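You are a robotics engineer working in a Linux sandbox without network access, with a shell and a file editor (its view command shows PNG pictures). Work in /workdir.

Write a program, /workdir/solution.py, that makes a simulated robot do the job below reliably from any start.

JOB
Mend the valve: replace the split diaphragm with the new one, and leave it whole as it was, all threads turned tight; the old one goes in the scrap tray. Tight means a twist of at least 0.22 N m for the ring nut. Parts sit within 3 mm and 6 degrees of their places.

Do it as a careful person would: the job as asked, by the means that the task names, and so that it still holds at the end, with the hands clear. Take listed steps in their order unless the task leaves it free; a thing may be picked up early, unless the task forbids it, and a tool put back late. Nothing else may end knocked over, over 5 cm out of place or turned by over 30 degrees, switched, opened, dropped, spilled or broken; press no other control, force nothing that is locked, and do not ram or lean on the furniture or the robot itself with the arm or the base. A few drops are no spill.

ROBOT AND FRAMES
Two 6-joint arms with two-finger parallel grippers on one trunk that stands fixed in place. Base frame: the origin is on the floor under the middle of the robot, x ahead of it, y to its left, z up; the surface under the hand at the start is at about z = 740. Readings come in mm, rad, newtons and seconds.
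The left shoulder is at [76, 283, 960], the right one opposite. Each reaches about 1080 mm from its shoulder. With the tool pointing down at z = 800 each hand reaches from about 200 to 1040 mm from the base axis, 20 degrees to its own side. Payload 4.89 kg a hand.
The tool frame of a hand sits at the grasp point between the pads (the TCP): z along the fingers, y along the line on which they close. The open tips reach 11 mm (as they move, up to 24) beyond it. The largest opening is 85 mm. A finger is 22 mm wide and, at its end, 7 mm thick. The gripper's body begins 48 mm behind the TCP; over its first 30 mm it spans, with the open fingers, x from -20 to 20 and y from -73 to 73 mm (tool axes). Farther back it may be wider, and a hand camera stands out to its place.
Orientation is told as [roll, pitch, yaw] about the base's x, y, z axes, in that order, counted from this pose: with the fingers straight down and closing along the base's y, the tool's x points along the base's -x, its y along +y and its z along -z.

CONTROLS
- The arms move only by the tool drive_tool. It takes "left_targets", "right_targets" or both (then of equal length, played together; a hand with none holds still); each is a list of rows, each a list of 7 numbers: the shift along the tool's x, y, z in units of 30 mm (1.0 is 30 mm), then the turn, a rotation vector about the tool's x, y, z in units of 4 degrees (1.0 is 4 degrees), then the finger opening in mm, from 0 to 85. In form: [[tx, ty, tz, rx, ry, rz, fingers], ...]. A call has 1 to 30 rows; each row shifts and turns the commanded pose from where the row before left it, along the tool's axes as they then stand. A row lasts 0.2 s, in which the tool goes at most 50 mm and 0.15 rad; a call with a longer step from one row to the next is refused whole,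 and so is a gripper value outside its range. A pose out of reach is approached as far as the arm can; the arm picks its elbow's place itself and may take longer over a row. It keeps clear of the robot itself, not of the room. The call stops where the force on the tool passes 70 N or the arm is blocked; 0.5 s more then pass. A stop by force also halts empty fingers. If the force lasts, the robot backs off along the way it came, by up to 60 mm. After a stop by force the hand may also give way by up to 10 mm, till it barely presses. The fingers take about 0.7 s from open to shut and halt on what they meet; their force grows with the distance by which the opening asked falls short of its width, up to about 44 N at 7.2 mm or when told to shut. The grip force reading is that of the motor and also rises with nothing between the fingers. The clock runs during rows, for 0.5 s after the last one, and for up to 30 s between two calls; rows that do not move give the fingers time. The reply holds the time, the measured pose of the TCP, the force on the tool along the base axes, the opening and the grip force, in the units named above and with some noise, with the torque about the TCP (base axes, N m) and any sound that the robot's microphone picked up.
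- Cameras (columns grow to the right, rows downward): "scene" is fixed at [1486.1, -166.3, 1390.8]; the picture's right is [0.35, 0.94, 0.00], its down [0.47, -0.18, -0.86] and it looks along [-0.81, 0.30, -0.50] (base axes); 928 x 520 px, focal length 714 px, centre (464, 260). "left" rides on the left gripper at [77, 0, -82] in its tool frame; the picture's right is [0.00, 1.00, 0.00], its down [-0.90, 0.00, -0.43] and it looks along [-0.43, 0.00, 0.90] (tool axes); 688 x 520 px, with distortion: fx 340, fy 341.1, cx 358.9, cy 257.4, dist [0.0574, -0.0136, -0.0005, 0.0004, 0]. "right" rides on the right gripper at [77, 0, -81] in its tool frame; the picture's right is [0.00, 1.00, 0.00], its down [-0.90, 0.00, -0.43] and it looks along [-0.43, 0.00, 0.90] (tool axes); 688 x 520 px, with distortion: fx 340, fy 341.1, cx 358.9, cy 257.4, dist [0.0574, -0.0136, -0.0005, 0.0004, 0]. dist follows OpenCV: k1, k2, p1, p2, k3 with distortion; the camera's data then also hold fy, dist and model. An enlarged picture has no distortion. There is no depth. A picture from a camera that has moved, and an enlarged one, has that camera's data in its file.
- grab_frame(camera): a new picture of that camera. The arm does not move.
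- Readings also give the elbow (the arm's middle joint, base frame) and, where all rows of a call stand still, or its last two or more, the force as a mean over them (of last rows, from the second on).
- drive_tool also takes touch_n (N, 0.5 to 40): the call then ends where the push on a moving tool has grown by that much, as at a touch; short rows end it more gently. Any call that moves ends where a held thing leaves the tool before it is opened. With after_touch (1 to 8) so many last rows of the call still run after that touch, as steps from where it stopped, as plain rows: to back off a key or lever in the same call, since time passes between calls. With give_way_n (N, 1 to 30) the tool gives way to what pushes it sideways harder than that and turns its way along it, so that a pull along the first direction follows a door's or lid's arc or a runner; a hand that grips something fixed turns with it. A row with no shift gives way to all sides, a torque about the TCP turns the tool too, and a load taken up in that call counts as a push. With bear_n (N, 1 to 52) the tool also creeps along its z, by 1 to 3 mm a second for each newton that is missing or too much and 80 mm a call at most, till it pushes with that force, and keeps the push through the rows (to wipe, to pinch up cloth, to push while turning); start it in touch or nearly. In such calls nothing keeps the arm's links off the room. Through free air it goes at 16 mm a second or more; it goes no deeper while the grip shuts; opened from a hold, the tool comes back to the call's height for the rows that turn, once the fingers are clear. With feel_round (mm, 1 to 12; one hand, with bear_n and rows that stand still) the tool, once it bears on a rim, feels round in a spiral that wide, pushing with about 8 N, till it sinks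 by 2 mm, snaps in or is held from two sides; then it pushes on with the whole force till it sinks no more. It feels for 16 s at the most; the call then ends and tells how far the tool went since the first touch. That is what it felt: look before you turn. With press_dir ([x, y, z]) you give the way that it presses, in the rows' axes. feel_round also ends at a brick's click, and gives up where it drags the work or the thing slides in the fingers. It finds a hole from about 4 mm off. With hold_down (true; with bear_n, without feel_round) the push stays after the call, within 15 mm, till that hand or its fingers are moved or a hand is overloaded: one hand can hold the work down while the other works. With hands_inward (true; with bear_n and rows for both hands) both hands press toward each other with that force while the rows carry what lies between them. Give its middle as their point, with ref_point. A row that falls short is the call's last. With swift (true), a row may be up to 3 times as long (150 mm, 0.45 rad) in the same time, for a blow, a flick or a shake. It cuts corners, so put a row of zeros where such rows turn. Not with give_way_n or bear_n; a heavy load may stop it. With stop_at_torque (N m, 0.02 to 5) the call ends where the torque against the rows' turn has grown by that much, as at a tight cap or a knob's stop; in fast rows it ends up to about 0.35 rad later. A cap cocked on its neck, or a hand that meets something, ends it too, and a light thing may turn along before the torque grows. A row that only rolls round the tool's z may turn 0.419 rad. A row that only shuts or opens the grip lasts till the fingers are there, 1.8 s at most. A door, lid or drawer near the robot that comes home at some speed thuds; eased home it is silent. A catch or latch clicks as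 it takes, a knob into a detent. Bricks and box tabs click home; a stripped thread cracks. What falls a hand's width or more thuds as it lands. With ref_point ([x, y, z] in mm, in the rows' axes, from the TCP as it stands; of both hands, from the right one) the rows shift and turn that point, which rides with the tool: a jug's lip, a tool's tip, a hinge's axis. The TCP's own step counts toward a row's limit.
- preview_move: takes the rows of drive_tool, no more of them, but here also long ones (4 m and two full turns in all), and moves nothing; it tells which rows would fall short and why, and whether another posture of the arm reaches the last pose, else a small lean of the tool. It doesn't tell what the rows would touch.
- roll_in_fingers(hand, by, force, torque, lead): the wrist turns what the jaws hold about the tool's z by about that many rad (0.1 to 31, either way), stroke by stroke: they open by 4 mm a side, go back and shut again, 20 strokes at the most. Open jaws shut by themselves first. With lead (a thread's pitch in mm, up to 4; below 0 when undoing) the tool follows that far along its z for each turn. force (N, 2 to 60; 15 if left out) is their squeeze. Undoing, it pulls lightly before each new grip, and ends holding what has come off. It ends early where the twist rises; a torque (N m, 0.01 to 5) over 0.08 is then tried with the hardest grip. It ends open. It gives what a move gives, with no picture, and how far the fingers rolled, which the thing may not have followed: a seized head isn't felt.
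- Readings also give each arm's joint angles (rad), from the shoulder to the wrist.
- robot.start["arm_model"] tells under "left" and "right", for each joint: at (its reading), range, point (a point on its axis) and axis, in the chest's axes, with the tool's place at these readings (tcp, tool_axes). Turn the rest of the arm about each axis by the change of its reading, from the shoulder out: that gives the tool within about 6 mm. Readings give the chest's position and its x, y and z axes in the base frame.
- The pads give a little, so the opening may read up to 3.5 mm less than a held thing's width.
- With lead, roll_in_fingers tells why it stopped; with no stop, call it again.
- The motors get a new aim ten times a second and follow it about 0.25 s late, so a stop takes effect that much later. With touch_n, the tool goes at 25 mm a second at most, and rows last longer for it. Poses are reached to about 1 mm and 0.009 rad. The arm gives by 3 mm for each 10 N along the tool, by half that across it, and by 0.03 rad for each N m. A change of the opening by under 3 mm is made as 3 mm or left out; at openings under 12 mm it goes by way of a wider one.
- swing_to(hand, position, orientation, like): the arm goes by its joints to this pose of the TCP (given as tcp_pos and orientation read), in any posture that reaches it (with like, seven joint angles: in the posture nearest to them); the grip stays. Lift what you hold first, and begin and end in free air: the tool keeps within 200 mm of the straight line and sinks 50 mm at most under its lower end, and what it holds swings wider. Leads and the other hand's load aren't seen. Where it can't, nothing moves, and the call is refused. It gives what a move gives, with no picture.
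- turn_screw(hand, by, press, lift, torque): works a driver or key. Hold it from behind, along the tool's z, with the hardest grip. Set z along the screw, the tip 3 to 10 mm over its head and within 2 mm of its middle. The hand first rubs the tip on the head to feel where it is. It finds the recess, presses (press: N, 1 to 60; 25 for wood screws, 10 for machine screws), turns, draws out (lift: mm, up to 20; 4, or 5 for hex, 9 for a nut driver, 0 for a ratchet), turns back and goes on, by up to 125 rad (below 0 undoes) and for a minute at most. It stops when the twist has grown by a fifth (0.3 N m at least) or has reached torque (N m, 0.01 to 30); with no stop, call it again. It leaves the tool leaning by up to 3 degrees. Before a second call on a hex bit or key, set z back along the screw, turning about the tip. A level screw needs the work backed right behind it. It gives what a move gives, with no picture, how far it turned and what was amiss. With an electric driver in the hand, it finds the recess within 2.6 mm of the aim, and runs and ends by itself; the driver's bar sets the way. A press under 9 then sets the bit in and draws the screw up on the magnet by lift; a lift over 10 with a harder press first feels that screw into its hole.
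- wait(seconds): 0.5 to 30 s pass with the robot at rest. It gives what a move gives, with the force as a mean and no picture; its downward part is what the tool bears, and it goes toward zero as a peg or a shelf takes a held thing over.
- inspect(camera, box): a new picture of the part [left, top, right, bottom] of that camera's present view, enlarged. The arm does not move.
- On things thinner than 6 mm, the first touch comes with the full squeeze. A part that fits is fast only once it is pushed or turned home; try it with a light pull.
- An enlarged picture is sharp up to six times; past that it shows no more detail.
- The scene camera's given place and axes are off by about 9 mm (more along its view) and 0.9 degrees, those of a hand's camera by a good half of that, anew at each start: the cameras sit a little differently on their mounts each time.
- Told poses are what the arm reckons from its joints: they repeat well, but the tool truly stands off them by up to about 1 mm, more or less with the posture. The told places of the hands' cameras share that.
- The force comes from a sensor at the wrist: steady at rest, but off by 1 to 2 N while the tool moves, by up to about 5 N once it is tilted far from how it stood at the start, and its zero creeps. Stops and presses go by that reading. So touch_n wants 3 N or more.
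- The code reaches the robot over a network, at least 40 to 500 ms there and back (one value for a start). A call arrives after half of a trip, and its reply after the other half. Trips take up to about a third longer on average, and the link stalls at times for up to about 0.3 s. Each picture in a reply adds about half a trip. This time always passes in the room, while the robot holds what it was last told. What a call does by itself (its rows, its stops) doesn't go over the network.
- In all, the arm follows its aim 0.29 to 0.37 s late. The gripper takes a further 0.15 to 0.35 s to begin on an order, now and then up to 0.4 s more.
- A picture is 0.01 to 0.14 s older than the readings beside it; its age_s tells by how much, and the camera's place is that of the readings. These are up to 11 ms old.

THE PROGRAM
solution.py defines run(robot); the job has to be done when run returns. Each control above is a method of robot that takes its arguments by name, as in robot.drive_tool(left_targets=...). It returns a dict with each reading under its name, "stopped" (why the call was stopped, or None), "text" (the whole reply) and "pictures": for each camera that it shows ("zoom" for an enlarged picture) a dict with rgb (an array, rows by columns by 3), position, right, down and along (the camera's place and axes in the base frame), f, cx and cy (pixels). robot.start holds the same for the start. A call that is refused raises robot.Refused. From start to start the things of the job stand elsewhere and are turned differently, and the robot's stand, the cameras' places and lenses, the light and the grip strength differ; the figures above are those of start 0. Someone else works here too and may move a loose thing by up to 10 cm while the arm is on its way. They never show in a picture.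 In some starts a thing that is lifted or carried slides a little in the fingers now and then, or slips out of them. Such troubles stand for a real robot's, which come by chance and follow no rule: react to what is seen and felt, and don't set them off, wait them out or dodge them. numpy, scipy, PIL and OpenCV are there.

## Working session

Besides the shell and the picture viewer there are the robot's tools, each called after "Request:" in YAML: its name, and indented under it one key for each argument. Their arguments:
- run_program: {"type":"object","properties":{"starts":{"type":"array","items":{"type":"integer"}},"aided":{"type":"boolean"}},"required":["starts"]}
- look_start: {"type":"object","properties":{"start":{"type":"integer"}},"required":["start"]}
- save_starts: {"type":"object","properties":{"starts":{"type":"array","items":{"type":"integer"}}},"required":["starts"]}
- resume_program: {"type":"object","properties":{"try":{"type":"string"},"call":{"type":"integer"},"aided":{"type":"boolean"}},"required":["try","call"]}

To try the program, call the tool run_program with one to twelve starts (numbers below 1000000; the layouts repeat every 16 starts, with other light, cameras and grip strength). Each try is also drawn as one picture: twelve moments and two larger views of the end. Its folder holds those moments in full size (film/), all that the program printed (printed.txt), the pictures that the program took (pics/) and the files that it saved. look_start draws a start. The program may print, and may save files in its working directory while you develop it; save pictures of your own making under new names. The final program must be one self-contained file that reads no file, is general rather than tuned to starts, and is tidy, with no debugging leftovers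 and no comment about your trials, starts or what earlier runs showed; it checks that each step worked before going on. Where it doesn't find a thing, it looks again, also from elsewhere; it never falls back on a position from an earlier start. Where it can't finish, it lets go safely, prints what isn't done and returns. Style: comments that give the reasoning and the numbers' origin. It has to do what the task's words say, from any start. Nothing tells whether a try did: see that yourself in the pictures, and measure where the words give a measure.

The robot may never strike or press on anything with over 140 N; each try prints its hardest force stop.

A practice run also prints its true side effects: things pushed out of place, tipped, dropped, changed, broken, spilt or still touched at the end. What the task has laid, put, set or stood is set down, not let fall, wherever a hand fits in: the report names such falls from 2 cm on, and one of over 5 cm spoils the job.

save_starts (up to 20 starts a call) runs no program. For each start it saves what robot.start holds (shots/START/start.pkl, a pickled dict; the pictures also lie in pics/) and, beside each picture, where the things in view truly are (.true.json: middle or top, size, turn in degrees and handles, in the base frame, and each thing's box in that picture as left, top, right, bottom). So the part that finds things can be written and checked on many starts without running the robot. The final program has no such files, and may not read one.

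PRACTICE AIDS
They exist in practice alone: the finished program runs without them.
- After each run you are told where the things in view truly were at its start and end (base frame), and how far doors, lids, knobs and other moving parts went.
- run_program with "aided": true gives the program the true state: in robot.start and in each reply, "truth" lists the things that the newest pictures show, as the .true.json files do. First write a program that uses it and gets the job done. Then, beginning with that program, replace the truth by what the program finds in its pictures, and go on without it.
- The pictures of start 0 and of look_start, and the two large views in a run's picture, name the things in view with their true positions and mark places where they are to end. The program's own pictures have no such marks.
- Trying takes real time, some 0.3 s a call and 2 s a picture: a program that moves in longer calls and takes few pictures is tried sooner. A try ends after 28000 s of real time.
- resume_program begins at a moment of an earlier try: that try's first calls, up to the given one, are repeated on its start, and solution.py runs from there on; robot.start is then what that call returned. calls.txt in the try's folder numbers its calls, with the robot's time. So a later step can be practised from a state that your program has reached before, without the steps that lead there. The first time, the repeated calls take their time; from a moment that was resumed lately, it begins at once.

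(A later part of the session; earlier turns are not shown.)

View /workdir/my/scenes0.png

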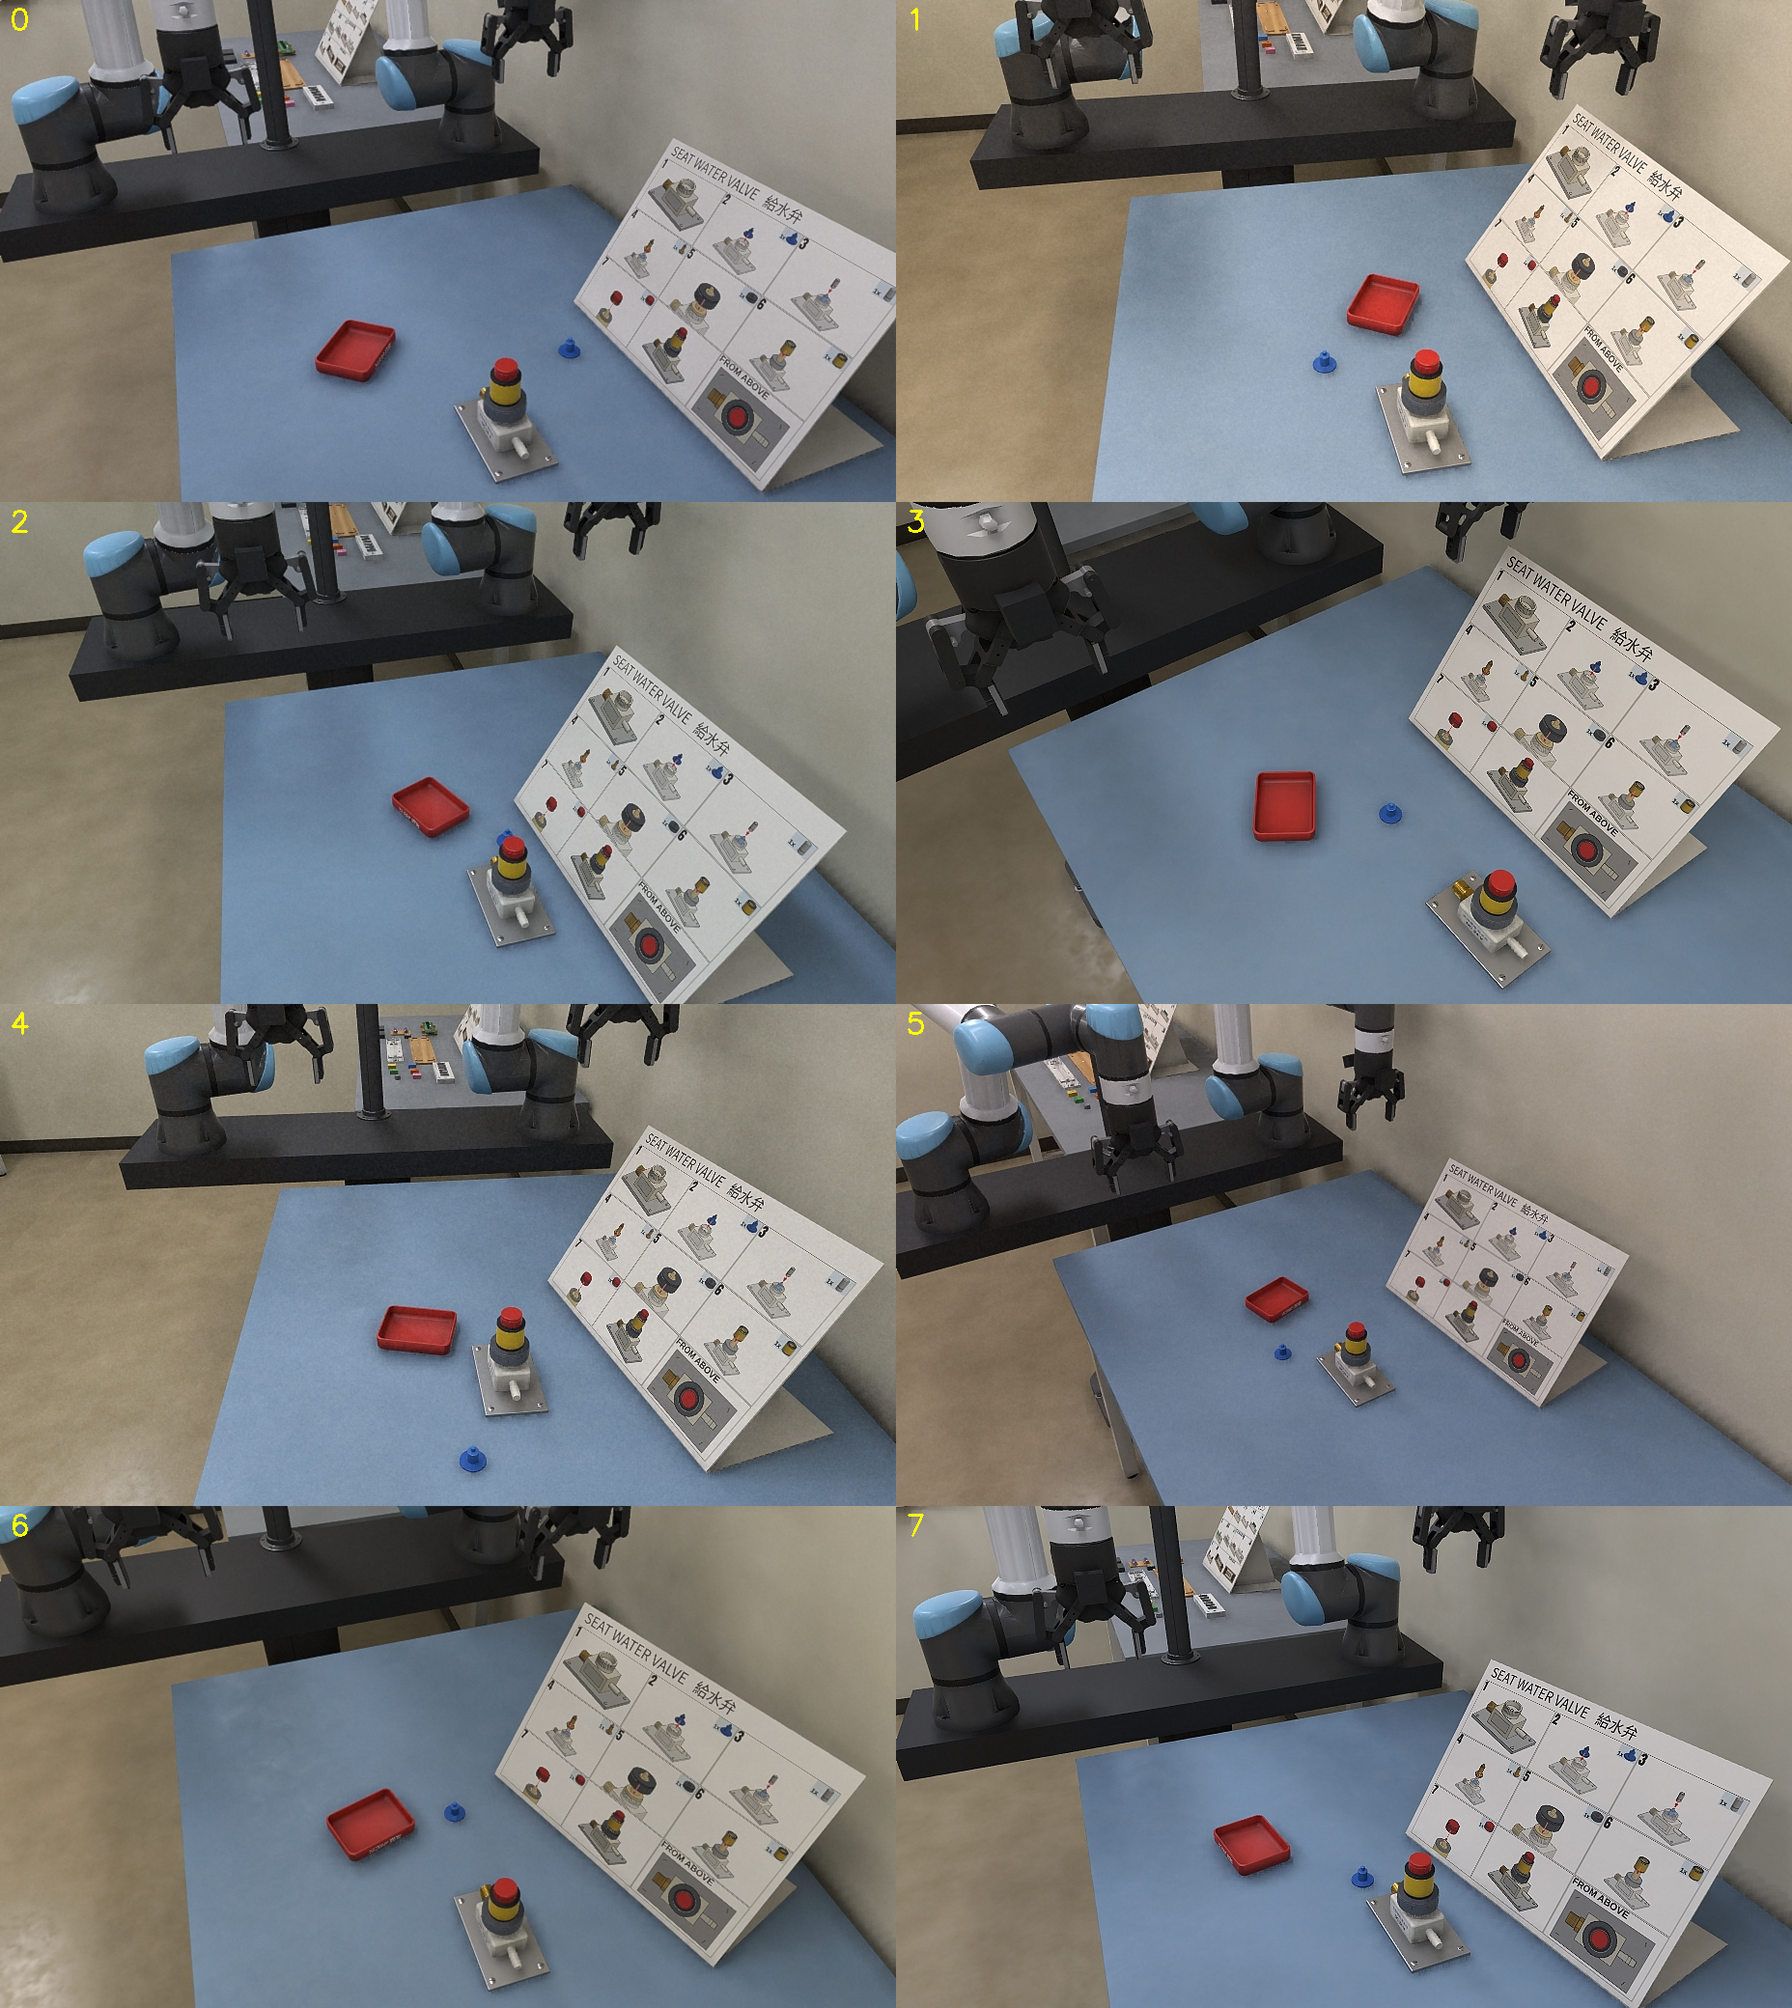

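View /workdir/my/scenes1.png

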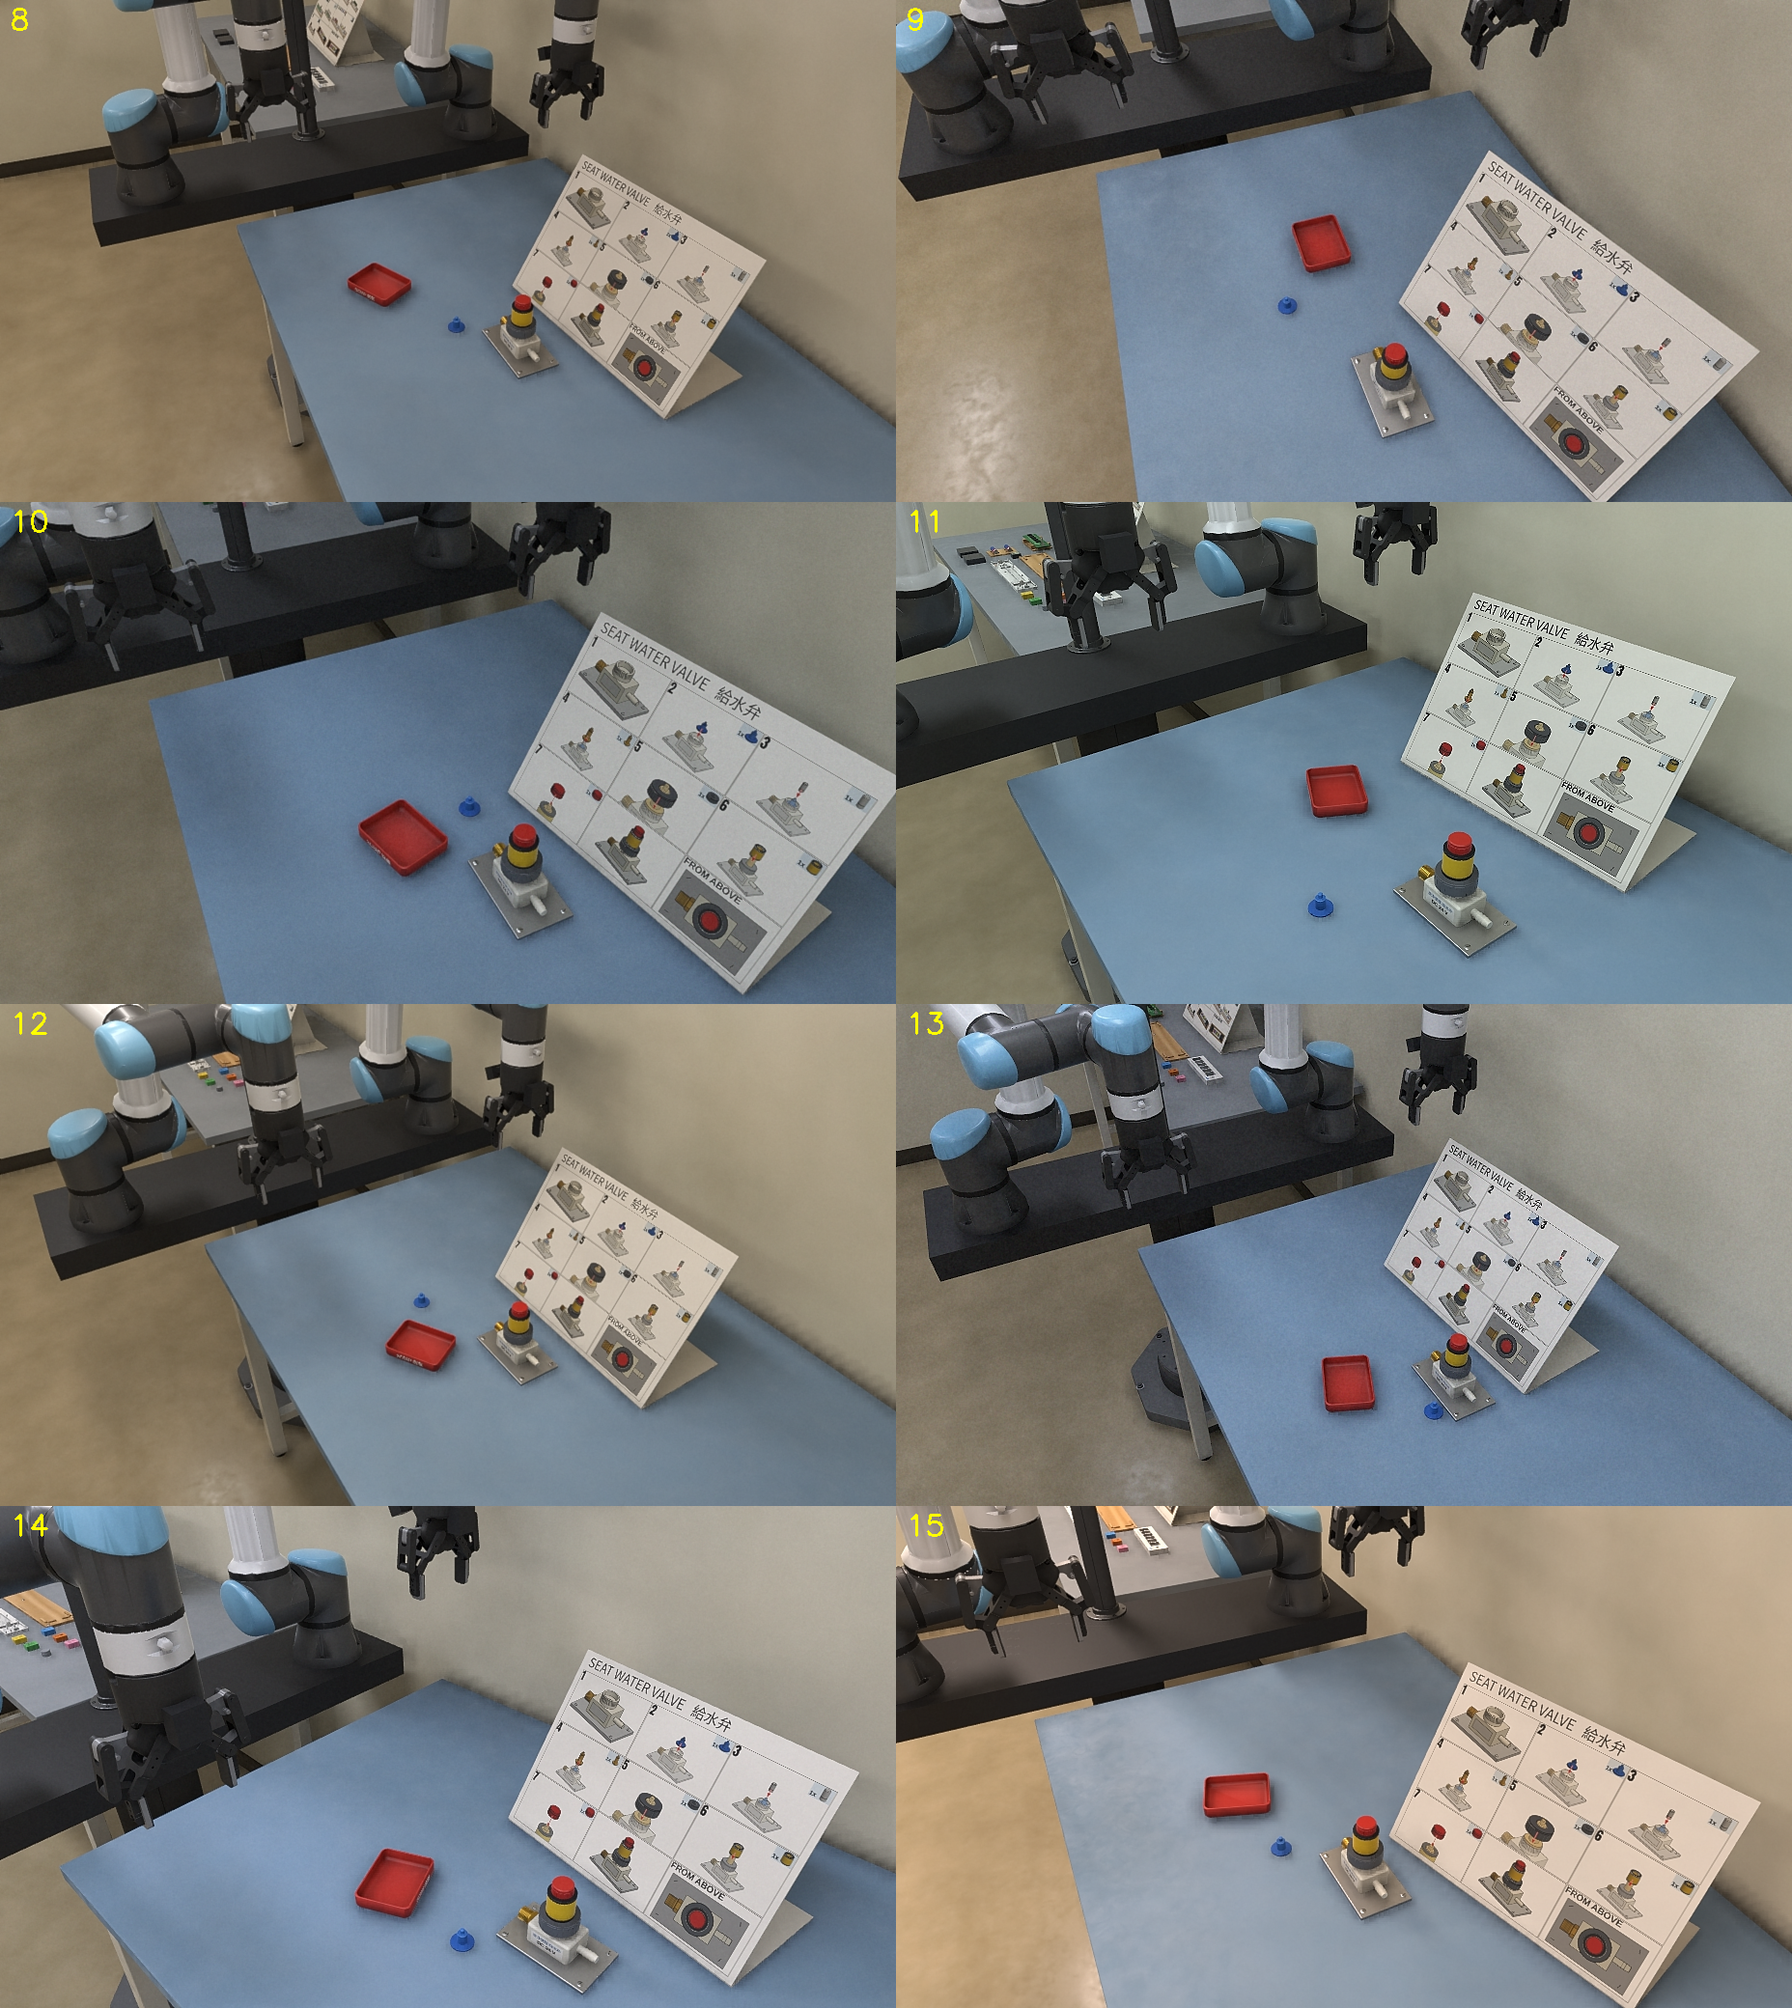

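```bash
cd /workdir; cat > solution.py <<'E'
import numpy as np, cv2
def run(robot):
    print([ (t['name'], t.get('centre'), t.get('size')) for t in robot.start.get('truth', [])])
    boxes=[[590,140,740,290],[680,170,830,320],[760,220,910,370],[540,270,690,420],[640,260,790,410],[730,300,880,450],[505,345,655,495],[660,370,810,520]]
    boxes=[[620,130,720,215],[690,160,790,245],[760,200,860,285],[570,190,670,275],[640,215,740,300],[720,255,820,340],[530,235,630,320],[590,260,690,345],[660,315,780,400],[510,330,650,475],[415,395,465,440],[420,265,495,335]]
    for b in boxes:
        r=robot.inspect(camera='scene', box=b)
        p=r['pictures']['zoom']
        print(b,p['rgb'].shape,{k:v for k,v in p.items() if k!='rgb'})
    print(r['text'])
E
```

```text
(no output)
```

Request:
run_program:
  starts: [11]
  aided: true

```text
start 11: the program ran to its end; ended at 2 s after 12 calls; force stops 0; side effects: none; picture: runs/002_start11/film.png
truly, at the start (base frame, mm): new diaphragm middle [800.0, -6.0, 754.0], turned -92.0 degrees; solenoid coil middle [900.0, 130.0, 823.0], turned 0.0 degrees; ring nut middle [900.0, 130.0, 795.0], turned 0.0 degrees; retaining cap middle [900.0, 130.0, 848.0], turned 0.0 degrees; scrap tray top [608.0, 153.0, 744.0], turned -27.0 degrees; scrap tray middle [608.0, 153.0, 751.0], turned -27.0 degrees; leaflet middle [794.0, 409.0, 873.0], turned 4.0 degrees
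truly, at the end (base frame, mm): new diaphragm middle [800.0, -6.0, 754.0], turned -92.0 degrees; solenoid coil middle [900.0, 130.0, 823.0], turned 0.0 degrees; ring nut middle [900.0, 130.0, 795.0], turned 0.0 degrees; retaining cap middle [900.0, 130.0, 848.0], turned 0.0 degrees; scrap tray top [608.0, 153.0, 744.0], turned -27.0 degrees; scrap tray middle [608.0, 153.0, 751.0], turned -27.0 degrees; leaflet middle [794.0, 409.0, 873.0], turned 4.0 degrees
 'cx': -1652.7, 'cy': 367.1, 'age_s': 0.095}
[570, 190, 670, 275] (520, 928, 3) {'position': array([1334.7, -346.7, 1365.2]), 'right': array([0.586 , 0.8103, 0.    ]), 'down': array([ 0.4157, -0.3006, -0.8584]), 'along': array([-0.6956,  0.503 , -0.513 ]), 'f': 4370.1, 'cx': -490.4, 'cy': 428.2, 'age_s': 0.101}
[640, 215, 740, 300] (520, 928, 3) {'position': array([1334.7, -346.7, 1365.2]), 'right': array([0.586 , 0.8103, 0.    ]), 'down': array([ 0.4157, -0.3006, -0.8584]), 'along': array([-0.6956,  0.503 , -0.513 ]), 'f': 4370.1, 'cx': -918.6, 'cy': 275.3, 'age_s': 0.094}
[720, 255, 820, 340] (520, 928, 3) {'position': array([1334.7, -346.7, 1365.2]), 'right': array([0.586 , 0.8103, 0.    ]), 'down': array([ 0.4157, -0.3006, -0.8584]), 'along': array([-0.6956,  0.503 , -0.513 ]), 'f': 4370.1, 'cx': -1408.0, 'cy': 30.6, 'age_s': 0.113}
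[530, 235, 630, 320] (520, 928, 3) {'position': array([1334.7, -346.7, 1365.2]), 'right': array([0.586 , 0.8103, 0.    ]), 'down': array([ 0.4157, -0.3006, -0.8584]), 'along': array([-0.6956,  0.503 , -0.513 ]), 'f': 4370.1, 'cx': -245.6, 'cy': 152.9, 'age_s': 0.1}
[590, 260, 690, 345] (520, 928, 3) {'position': array([1334.7, -346.7, 1365.2]), 'right': array([0.586 , 0.8103, 0.    ]), 'down': array([ 0.4157, -0.3006, -0.8584]), 'along': array([-0.6956,  0.503 , -0.513 ]), 'f': 4370.1, 'cx': -612.7, 'cy': 0.0, 'age_s': 0.096}
[660, 315, 780, 400] (520, 928, 3) {'position': array([1334.7, -346.7, 1365.2]), 'right': array([0.586 , 0.8103, 0.    ]), 'down': array([ 0.4157, -0.3006, -0.8584]), 'along': array([-0.6956,  0.503 , -0.513 ]), 'f': 4370.1, 'cx': -1102.1, 'cy': -336.5, 'age_s': 0.115}
[510, 330, 650, 475] (520, 928, 3) {'position': array([1334.7, -346.7, 1365.2]), 'right': array([0.586 , 0.8103, 0.    ]), 'down': array([ 0.4157, -0.3006, -0.8584]), 'along': array([-0.6956,  0.503 , -0.513 ]), 'f': 2561.8, 'cx': 48.0, 'cy': -251.0, 'age_s': 0.101}
[415, 395, 465, 440] (520, 928, 3) {'position': array([1334.7, -346.7, 1365.2]), 'right': array([0.586 , 0.8103, 0.    ]), 'down': array([ 0.4157, -0.3006, -0.8584]), 'along': array([-0.6956,  0.503 , -0.513 ]), 'f': 8254.6, 'cx': 741.3, 'cy': -1560.0, 'age_s': 0.121}
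[420, 265, 495, 335] (520, 928, 3) {'position': array([1334.7, -346.7, 1365.2]), 'right': array([0.586 , 0.8103, 0.    ]), 'down': array([ 0.4157, -0.3006, -0.8584]), 'along': array([-0.6956,  0.503 , -0.513 ]), 'f': 5306.6, 'cx': 512.3, 'cy': -37.1, 'age_s': 0.093}
7.43 times; it has an f, cx and cy of its own
```

```bash
cd /workdir; ls runs/002_start11 runs/002_start11/pics; cat runs/002_start11/calls.txt | head; python3 - <<'E'
import cv2, glob, numpy as np
fs=sorted(glob.glob('runs/002_start11/pics/*zoom*.png'))
ims=[cv2.imread(f)[:,154:774] for f in fs]
cv2.imwrite('my/leaf.png',np.vstack([np.hstack(ims[3*r:3*r+3]) for r in range(3)]))
cv2.imwrite('my/things.png',np.hstack(ims[9:12]))
E
```

```text
runs/002_start11:
calls.txt
film
film.png
pics
printed.txt
solution.py

runs/002_start11/pics:
000_left.json
000_left.png
000_right.json
000_right.png
000_scene.json
000_scene.png
001_zoom.json
001_zoom.png
002_zoom.json
002_zoom.png
003_zoom.json
003_zoom.png
004_zoom.json
004_zoom.png
005_zoom.json
005_zoom.png
006_zoom.json
006_zoom.png
007_zoom.json
007_zoom.png
008_zoom.json
008_zoom.png
009_zoom.json
009_zoom.png
010_zoom.json
010_zoom.png
011_zoom.json
011_zoom.png
012_zoom.json
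012_zoom.png
1 0.1 s inspect
2 0.2 s inspect
3 0.3 s inspect
4 0.5 s inspect
5 0.6 s inspect
6 0.8 s inspect
7 0.9 s inspect
8 1.0 s inspect
9 1.1 s inspect
10 1.2 s inspect
```

View /workdir/my/leaf.png

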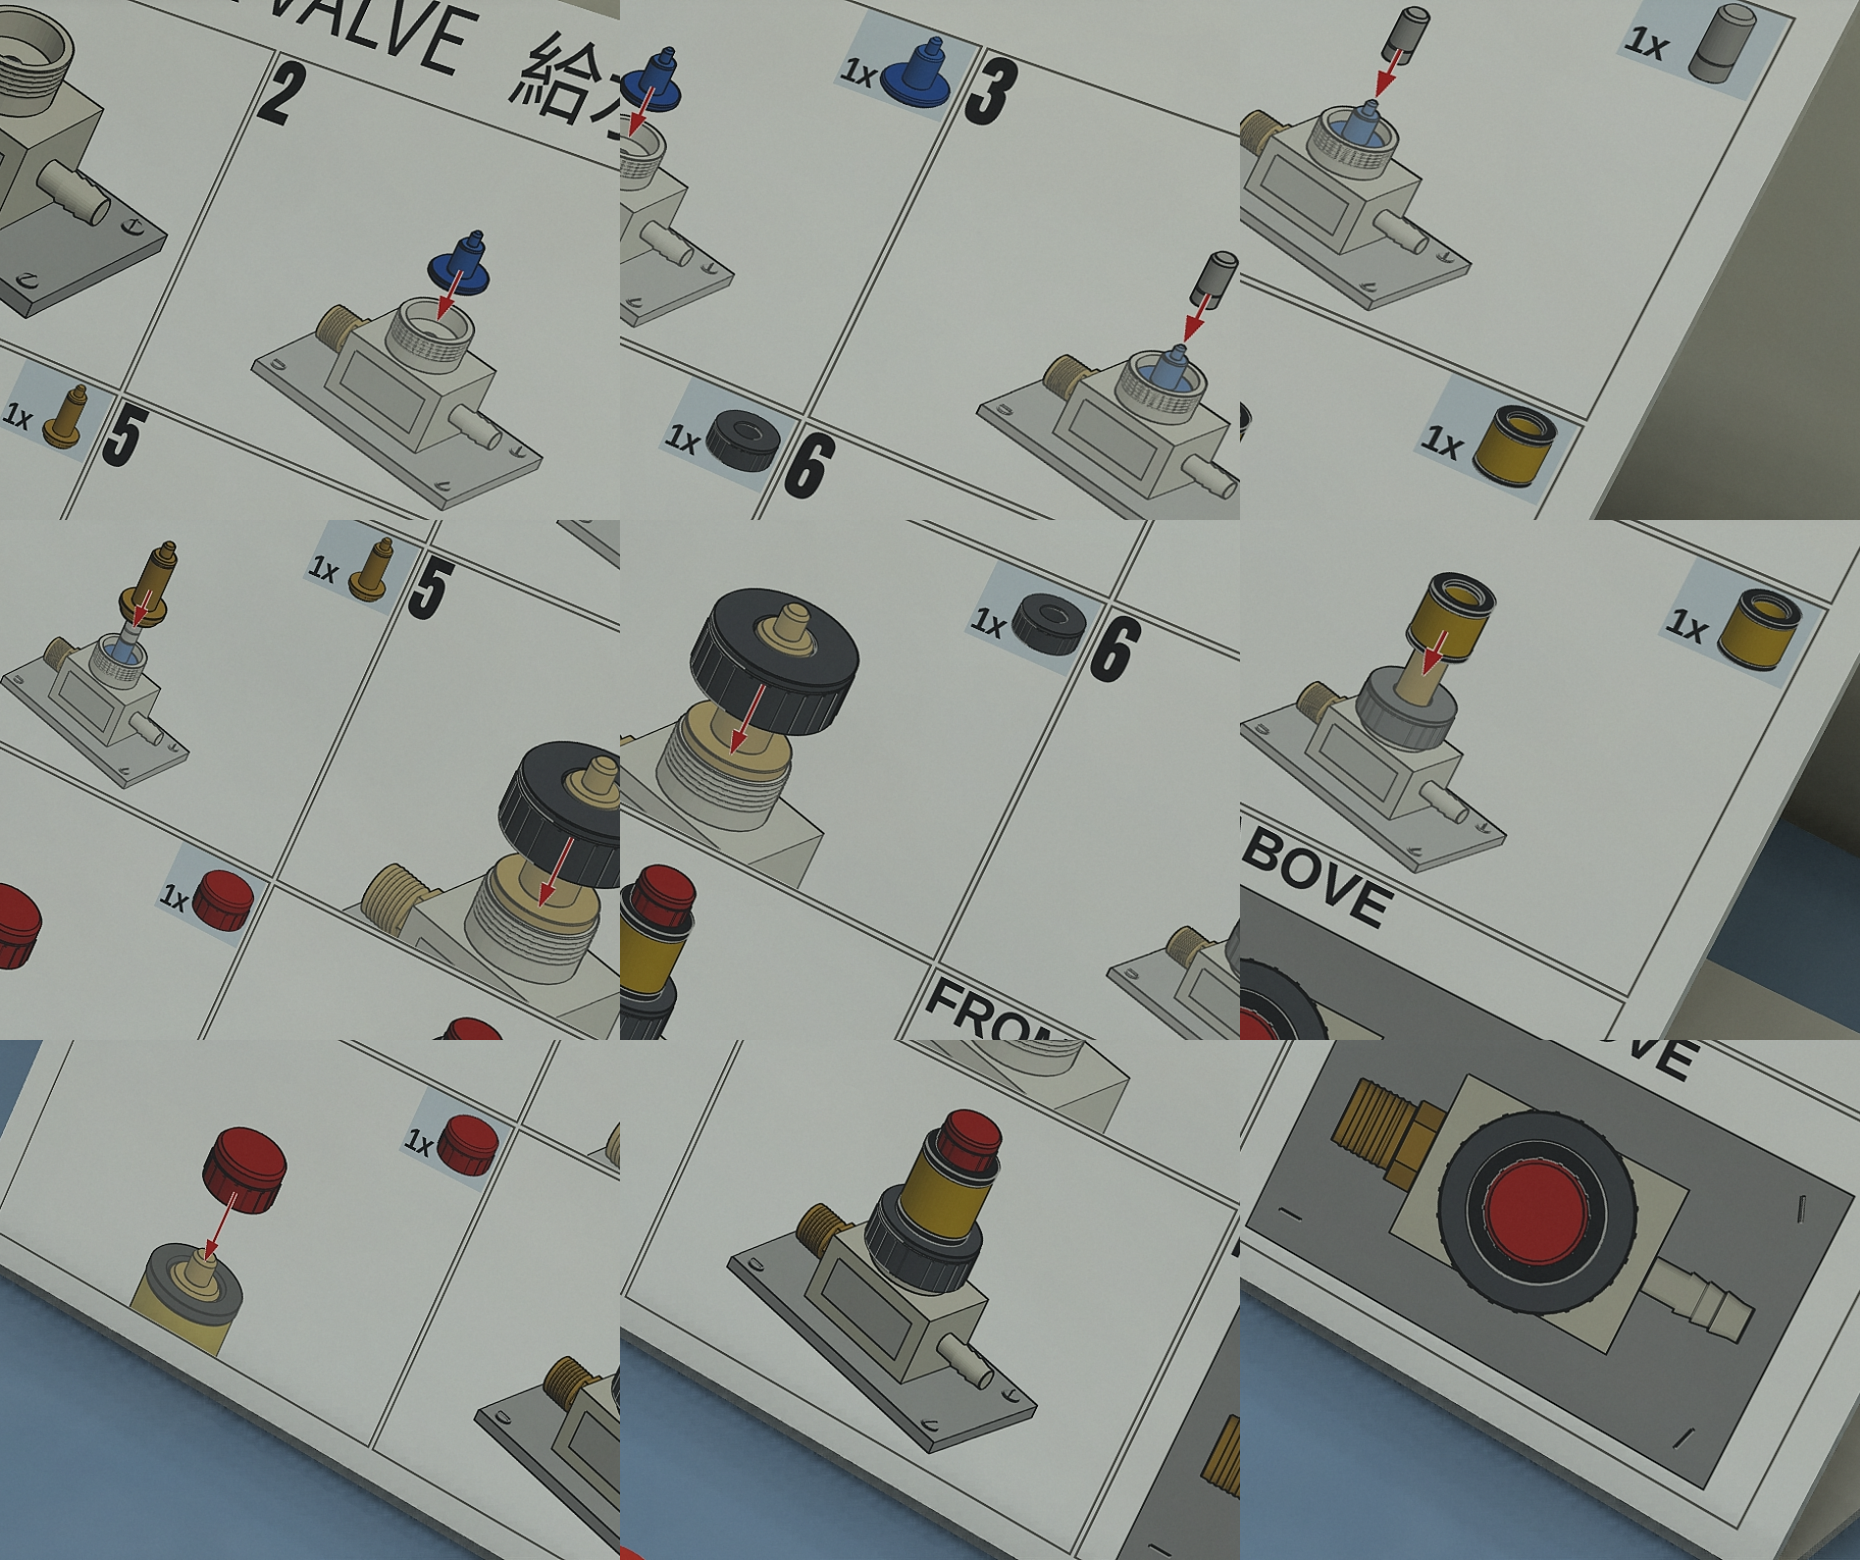

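View /workdir/my/things.png

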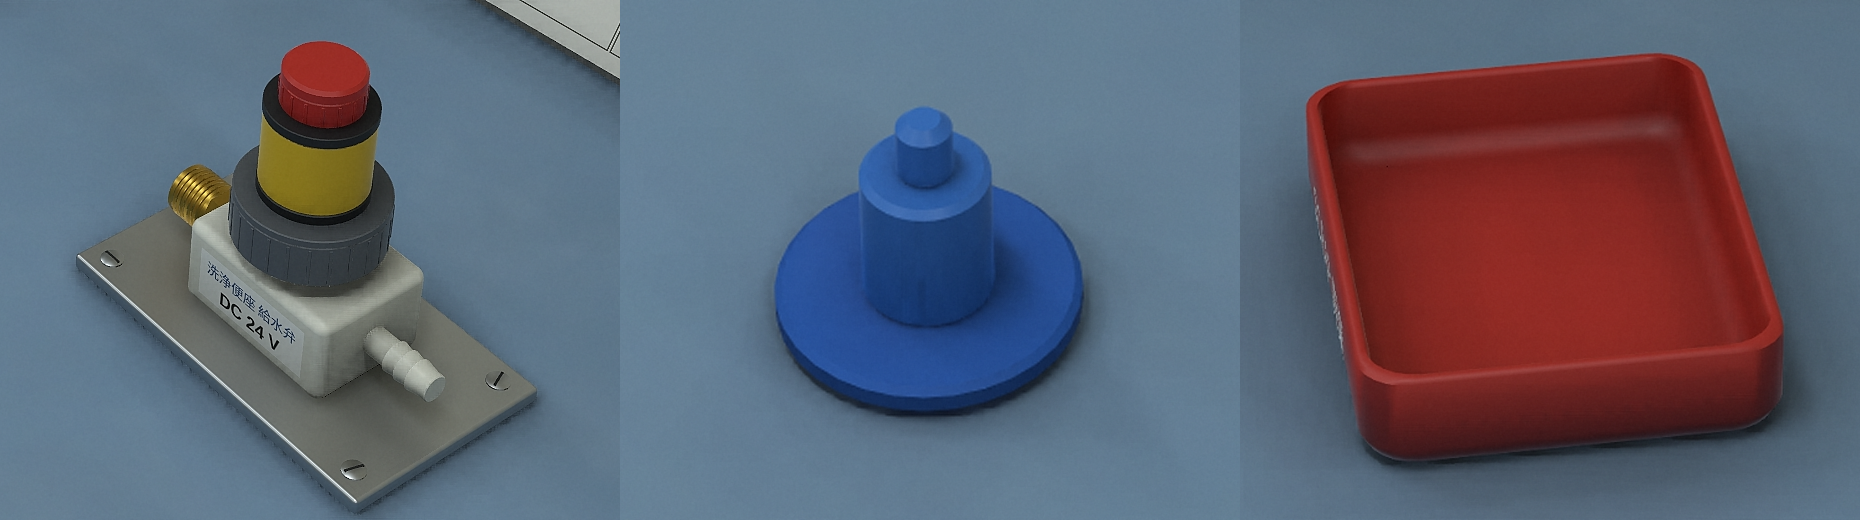

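```bash
cd /workdir; mkdir -p dev; cat > dev/base.py <<'E'
import numpy as np, cv2, pickle, time
from scipy.spatial.transform import Rotation as Rot
np.set_printoptions(precision=2, suppress=True, linewidth=200)
R0=np.diag([-1.,1.,-1.])
def rpy(o): return Rot.from_euler('xyz',o).as_matrix()@R0
def down(yaw=0.,pitch=0.): return rpy([0,pitch,yaw])
class Arm:
    def __init__(s,robot,hand='left'):
        s.robot=robot; s.h=hand; s.take(robot.start); s.open=s.width; s.cp=s.p.copy(); s.cR=s.R.copy()
    def take(s,r):
        s.r=r; h=s.h
        s.p=np.array(r[h+'_tcp_pos'],float); s.R=rpy(r[h+'_orientation']); s.F=np.array(r[h+'_ft_force']); s.T=np.array(r[h+'_wrist_torque'])
        s.width=r[h+'_grip_width']; s.gf=r[h+'_grasp_force']; return r
    def show(s,tag=''):
        r=s.r
        print(f"{tag:14s} t={r['clock']:.1f} p={s.p} o={r[s.h+'_orientation']} F={s.F} T={r[s.h+'_wrist_torque']} w={s.width} gf={s.gf} stop={r['stopped']} pics={list(r.get('pictures',{}))}")
        extra=[l for l in r['text'].split('\n') if not l.startswith(('left_','right_','clock','chest'))]
        if extra: print('      >>',' | '.join(extra))
    def rows(s,p,R=None,step=40,g=None,p0=None,R0_=None,turn=0.12):
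        p0=s.p if p0 is None else p0; Ra=s.R if R0_ is None else R0_
        R=Ra if R is None else R; g=s.open if g is None else g
        d=np.array(p,float)-p0; w=Rot.from_matrix(Ra.T@R).as_rotvec()
        n=max(1,int(np.ceil(max(np.linalg.norm(d)/step,np.linalg.norm(w)/turn))))
        out=[]; Rc=Ra
        for i in range(n):
            out.append([*(Rc.T@d/n/30),*(np.degrees(w/n)/4),g]); Rc=Rc@Rot.from_rotvec(w/n).as_matrix()
        return [[float(x) for x in r] for r in out]
    def drive(s,rows,**k):
        for i in range(0,len(rows),30):
            s.take(s.robot.drive_tool(**{s.h+'_targets':rows[i:i+30]},**k))
            if s.r['stopped']: break
        s.open=rows[-1][6]
        return s.r
    def go(s,p,R=None,step=40,g=None,still=0,**k):
        rows=s.rows(p,R,step,g)
        rows+= [[0]*6+[rows[-1][6]]]*still
        return s.drive(rows,**k)
    def grip(s,g,n=3,**k): return s.drive([[0]*6+[g]]*n,**k)
def truth(r,name):
    for t in r.get('truth',[]) if isinstance(r.get('truth'),list) else r['truth']['things']:
        if t['name']==name and 'centre' in t: return t
def tshow(r):
    T=r.get('truth'); T=T if isinstance(T,list) else T['things']
    for t in T:
        if 'centre' in t: print('   ',{k:v for k,v in t.items() if k!='box'})
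E
cat > dev/e1.py <<'E'
def run(robot):
    a=Arm(robot); tshow(robot.start)
    V=np.array([900.,130.])
    for z in (800,900,930,950,970,1000):
        r=robot.preview_move(left_targets=a.rows([*V,z],down(),step=1000))
        print(z,r['text'])
    a.go([750,130,1050],down()); a.show('a')
    a.go([*V,900],down(),step=30); a.show('b')
    a.grip(85); a.show('still')
    a.grip(85); a.show('still')
    a.go([*V,900],down()); a.show('c')
    a.take(robot.grab_frame(camera='left')); a.show('frame')
    a.go([*V,863],down(),g=45,step=10); a.show('d')
    a.go([*V,863],down()); a.show('d')
    a.grip(0); a.show('grip')
    a.grip(0); a.show('grip')
    a.take(robot.grab_frame(camera='left'))
    for i in range(10):
        a.drive([[0,0,-1/30,0,0,0,0]]+[[0]*7]*2); a.show('pull')
    a.take(robot.grab_frame(camera='left')); tshow(a.r)
    a.take(robot.grab_frame(camera='scene')); tshow(a.r)
E
cat dev/base.py dev/e1.py > solution.py
```

```text
(no output)
```

Request:
run_program:
  starts: [11]
  aided: true

```text
start 11: the program crashed; ended at 0 s after 1 calls; force stops 0; side effects: none; picture: runs/003_start11/film.png
truly, at the start (base frame, mm): new diaphragm middle [800.0, -6.0, 754.0], turned -92.0 degrees; solenoid coil middle [900.0, 130.0, 823.0], turned 0.0 degrees; ring nut middle [900.0, 130.0, 795.0], turned 0.0 degrees; retaining cap middle [900.0, 130.0, 848.0], turned 0.0 degrees; scrap tray top [608.0, 153.0, 744.0], turned -27.0 degrees; scrap tray middle [608.0, 153.0, 751.0], turned -27.0 degrees; leaflet middle [794.0, 409.0, 873.0], turned 4.0 degrees
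truly, at the end (base frame, mm): new diaphragm middle [800.0, -6.0, 754.0], turned -92.0 degrees; solenoid coil middle [900.0, 130.0, 823.0], turned 0.0 degrees; ring nut middle [900.0, 130.0, 795.0], turned 0.0 degrees; retaining cap middle [900.0, 130.0, 848.0], turned 0.0 degrees; scrap tray top [608.0, 153.0, 744.0], turned -27.0 degrees; scrap tray middle [608.0, 153.0, 751.0], turned -27.0 degrees; leaflet middle [794.0, 409.0, 873.0], turned 4.0 degrees
    {'name': 'new diaphragm', 'centre': [800.0, -6.0, 754.0], 'size': [32.0, 32.0, 27.0], 'yaw': -92.0, 'tilt': 0, 'foot_top_z': [740.0, 767.0]}
    {'name': 'solenoid coil', 'centre': [900.0, 130.0, 823.0], 'size': [38.0, 38.0, 36.0], 'yaw': 0.0, 'tilt': 0, 'foot_top_z': [805.0, 841.0]}
    {'name': 'ring nut', 'centre': [900.0, 130.0, 795.0], 'size': [53.0, 53.0, 19.0], 'yaw': 0.0, 'tilt': 0, 'foot_top_z': [786.0, 805.0]}
    {'name': 'retaining cap', 'centre': [900.0, 130.0, 848.0], 'size': [28.0, 28.0, 14.0], 'yaw': 0.0, 'tilt': 0, 'foot_top_z': [841.0, 855.0]}
    {'name': 'scrap tray', 'centre': [608.0, 153.0, 751.0], 'size': [110.0, 85.0, 22.0], 'yaw': -27.0, 'tilt': 0, 'foot_top_z': [740.0, 762.0]}
    {'name': 'leaflet', 'centre': [794.0, 409.0, 873.0], 'size': [420.0, 193.0, 265.0], 'yaw': 4.0, 'tilt': 0, 'foot_top_z': [740.0, 1005.0]}
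Traceback (most recent call last):
  File "solution.py", line 50, in run
    r=robot.preview_move(left_targets=a.rows([*V,z],down(),step=1000))
Refused: 85.1 is not a number from 0 to 85
```

```bash
cd /workdir; d=$(ls -d runs/* | tail -1); cat $d/printed.txt | cut -c1-330; ls $d/pics | grep png | tr '\n' ' '
```

```text
    {'name': 'new diaphragm', 'centre': [800.0, -6.0, 754.0], 'size': [32.0, 32.0, 27.0], 'yaw': -92.0, 'tilt': 0, 'foot_top_z': [740.0, 767.0]}
    {'name': 'solenoid coil', 'centre': [900.0, 130.0, 823.0], 'size': [38.0, 38.0, 36.0], 'yaw': 0.0, 'tilt': 0, 'foot_top_z': [805.0, 841.0]}
    {'name': 'ring nut', 'centre': [900.0, 130.0, 795.0], 'size': [53.0, 53.0, 19.0], 'yaw': 0.0, 'tilt': 0, 'foot_top_z': [786.0, 805.0]}
    {'name': 'retaining cap', 'centre': [900.0, 130.0, 848.0], 'size': [28.0, 28.0, 14.0], 'yaw': 0.0, 'tilt': 0, 'foot_top_z': [841.0, 855.0]}
    {'name': 'scrap tray', 'centre': [608.0, 153.0, 751.0], 'size': [110.0, 85.0, 22.0], 'yaw': -27.0, 'tilt': 0, 'foot_top_z': [740.0, 762.0]}
    {'name': 'leaflet', 'centre': [794.0, 409.0, 873.0], 'size': [420.0, 193.0, 265.0], 'yaw': 4.0, 'tilt': 0, 'foot_top_z': [740.0, 1005.0]}
Traceback (most recent call last):
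  File "solution.py", line 50, in run
    r=robot.preview_move(left_targets=a.rows([*V,z],down(),step=1000))
Refused: 85.1 is not a number from 0 to 85
000_left.png 000_right.png 000_scene.png 
```

```bash
cd /workdir; sed -i 's/s.open=s.width;/s.open=min(85.,s.width);/' dev/base.py; cat dev/base.py dev/e1.py > solution.py
```

```text
(no output)
```

Request:
run_program:
  starts: [11]
  aided: true

```text
start 11: the program crashed; ended at 10 s after 12 calls; force stops 0; side effects: none; picture: runs/004_start11/film.png
truly, at the start (base frame, mm): new diaphragm middle [800.0, -6.0, 754.0], turned -92.0 degrees; solenoid coil middle [900.0, 130.0, 823.0], turned 0.0 degrees; ring nut middle [900.0, 130.0, 795.0], turned 0.0 degrees; retaining cap middle [900.0, 130.0, 848.0], turned 0.0 degrees; scrap tray top [608.0, 153.0, 744.0], turned -27.0 degrees; scrap tray middle [608.0, 153.0, 751.0], turned -27.0 degrees; leaflet middle [794.0, 409.0, 873.0], turned 4.0 degrees
truly, at the end (base frame, mm): new diaphragm middle [800.0, -6.0, 754.0], turned -92.0 degrees; solenoid coil middle [900.0, 130.0, 823.0], turned 0.0 degrees; ring nut middle [900.0, 130.0, 795.0], turned 0.0 degrees; retaining cap middle [900.0, 130.0, 848.0], turned 0.0 degrees; scrap tray top [608.0, 153.0, 744.0], turned -27.0 degrees; leaflet middle [794.0, 409.0, 873.0], turned 4.0 degrees; scrap tray middle [608.0, 153.0, 751.0], turned -27.0 degrees
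.0]}
    {'name': 'retaining cap', 'centre': [900.0, 130.0, 848.0], 'size': [28.0, 28.0, 14.0], 'yaw': 0.0, 'tilt': 0, 'foot_top_z': [841.0, 855.0]}
    {'name': 'scrap tray', 'centre': [608.0, 153.0, 751.0], 'size': [110.0, 85.0, 22.0], 'yaw': -27.0, 'tilt': 0, 'foot_top_z': [740.0, 762.0]}
    {'name': 'leaflet', 'centre': [794.0, 409.0, 873.0], 'size': [420.0, 193.0, 265.0], 'yaw': 4.0, 'tilt': 0, 'foot_top_z': [740.0, 1005.0]}
800 every row is in reach
900 every row is in reach
930 every row is in reach
950 every row is in reach
970 every row is in reach
1000 left hand would fall short: row 1 (row 1: joint 3 at its end (1 is at the shoulder); short by 11.0 mm and 0.0 rad; no clear posture reaches the last pose from here; it does with the tool turned by [0.0, -0.524, 0.0] rad about the base axes)
a              t=2.8 p=[ 750.2  130.  1050.4] o=[0.003, 0.003, -0.002] F=[-0.7  0.   0.2] T=[-0.01, -0.1, 0.0] w=85.1 gf=0.2 stop=None pics=[]
      >> left joints allow a turn about the tool's z of: [3.142, -2.793]
b              t=5.9 p=[899.8 130.8 900.9] o=[-0.002, -0.002, 0.0] F=[0.3 0.9 0.5] T=[-0.13, 0.05, -0.01] w=85.1 gf=0.1 stop=None pics=[]
      >> left joints allow a turn about the tool's z of: [3.142, -2.793]
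still          t=8.1 p=[899.9 130.9 899.9] o=[-0.002, -0.002, 0.0] F=[0.4 0.7 0. ] T=[-0.1, 0.06, 0.01] w=85.1 gf=0.0 stop=None pics=[]
      >> left joints allow a turn about the tool's z of: [3.142, -2.793]
still          t=9.4 p=[900.  130.9 900. ] o=[-0.002, -0.002, 0.0] F=[ 0.9  0.5 -0.3] T=[-0.05, 0.13, 0.0] w=85.1 gf=0.1 stop=None pics=[]
      >> left joints allow a turn about the tool's z of: [3.142, -2.793]
c              t=10.3 p=[900.2 129.4 900. ] o=[-0.002, -0.002, 0.0] F=[0.4 0.4 0.5] T=[-0.04, 0.07, 0.01] w=85.1 gf=0.0 stop=None pics=[]
      >> left joints allow a turn about the tool's z of: [3.142, -2.793]
Traceback (most recent call last):
  File "solution.py", line 57, in run
    a.take(robot.grab_frame(camera='left')); a.show('frame')
    ~~~~~~^^^^^^^^^^^^^^^^^^^^^^^^^^^^^^^^^
  File "solution.py", line 12, in take
    s.p=np.array(r[h+'_tcp_pos'],float); s.R=rpy(r[h+'_orientation']); s.F=np.array(r[h+'_ft_force']); s.T=np.array(r[h+'_wrist_torque'])
                 ~^^^^^^^^^^^^^^
KeyError: 'left_tcp_pos'
```

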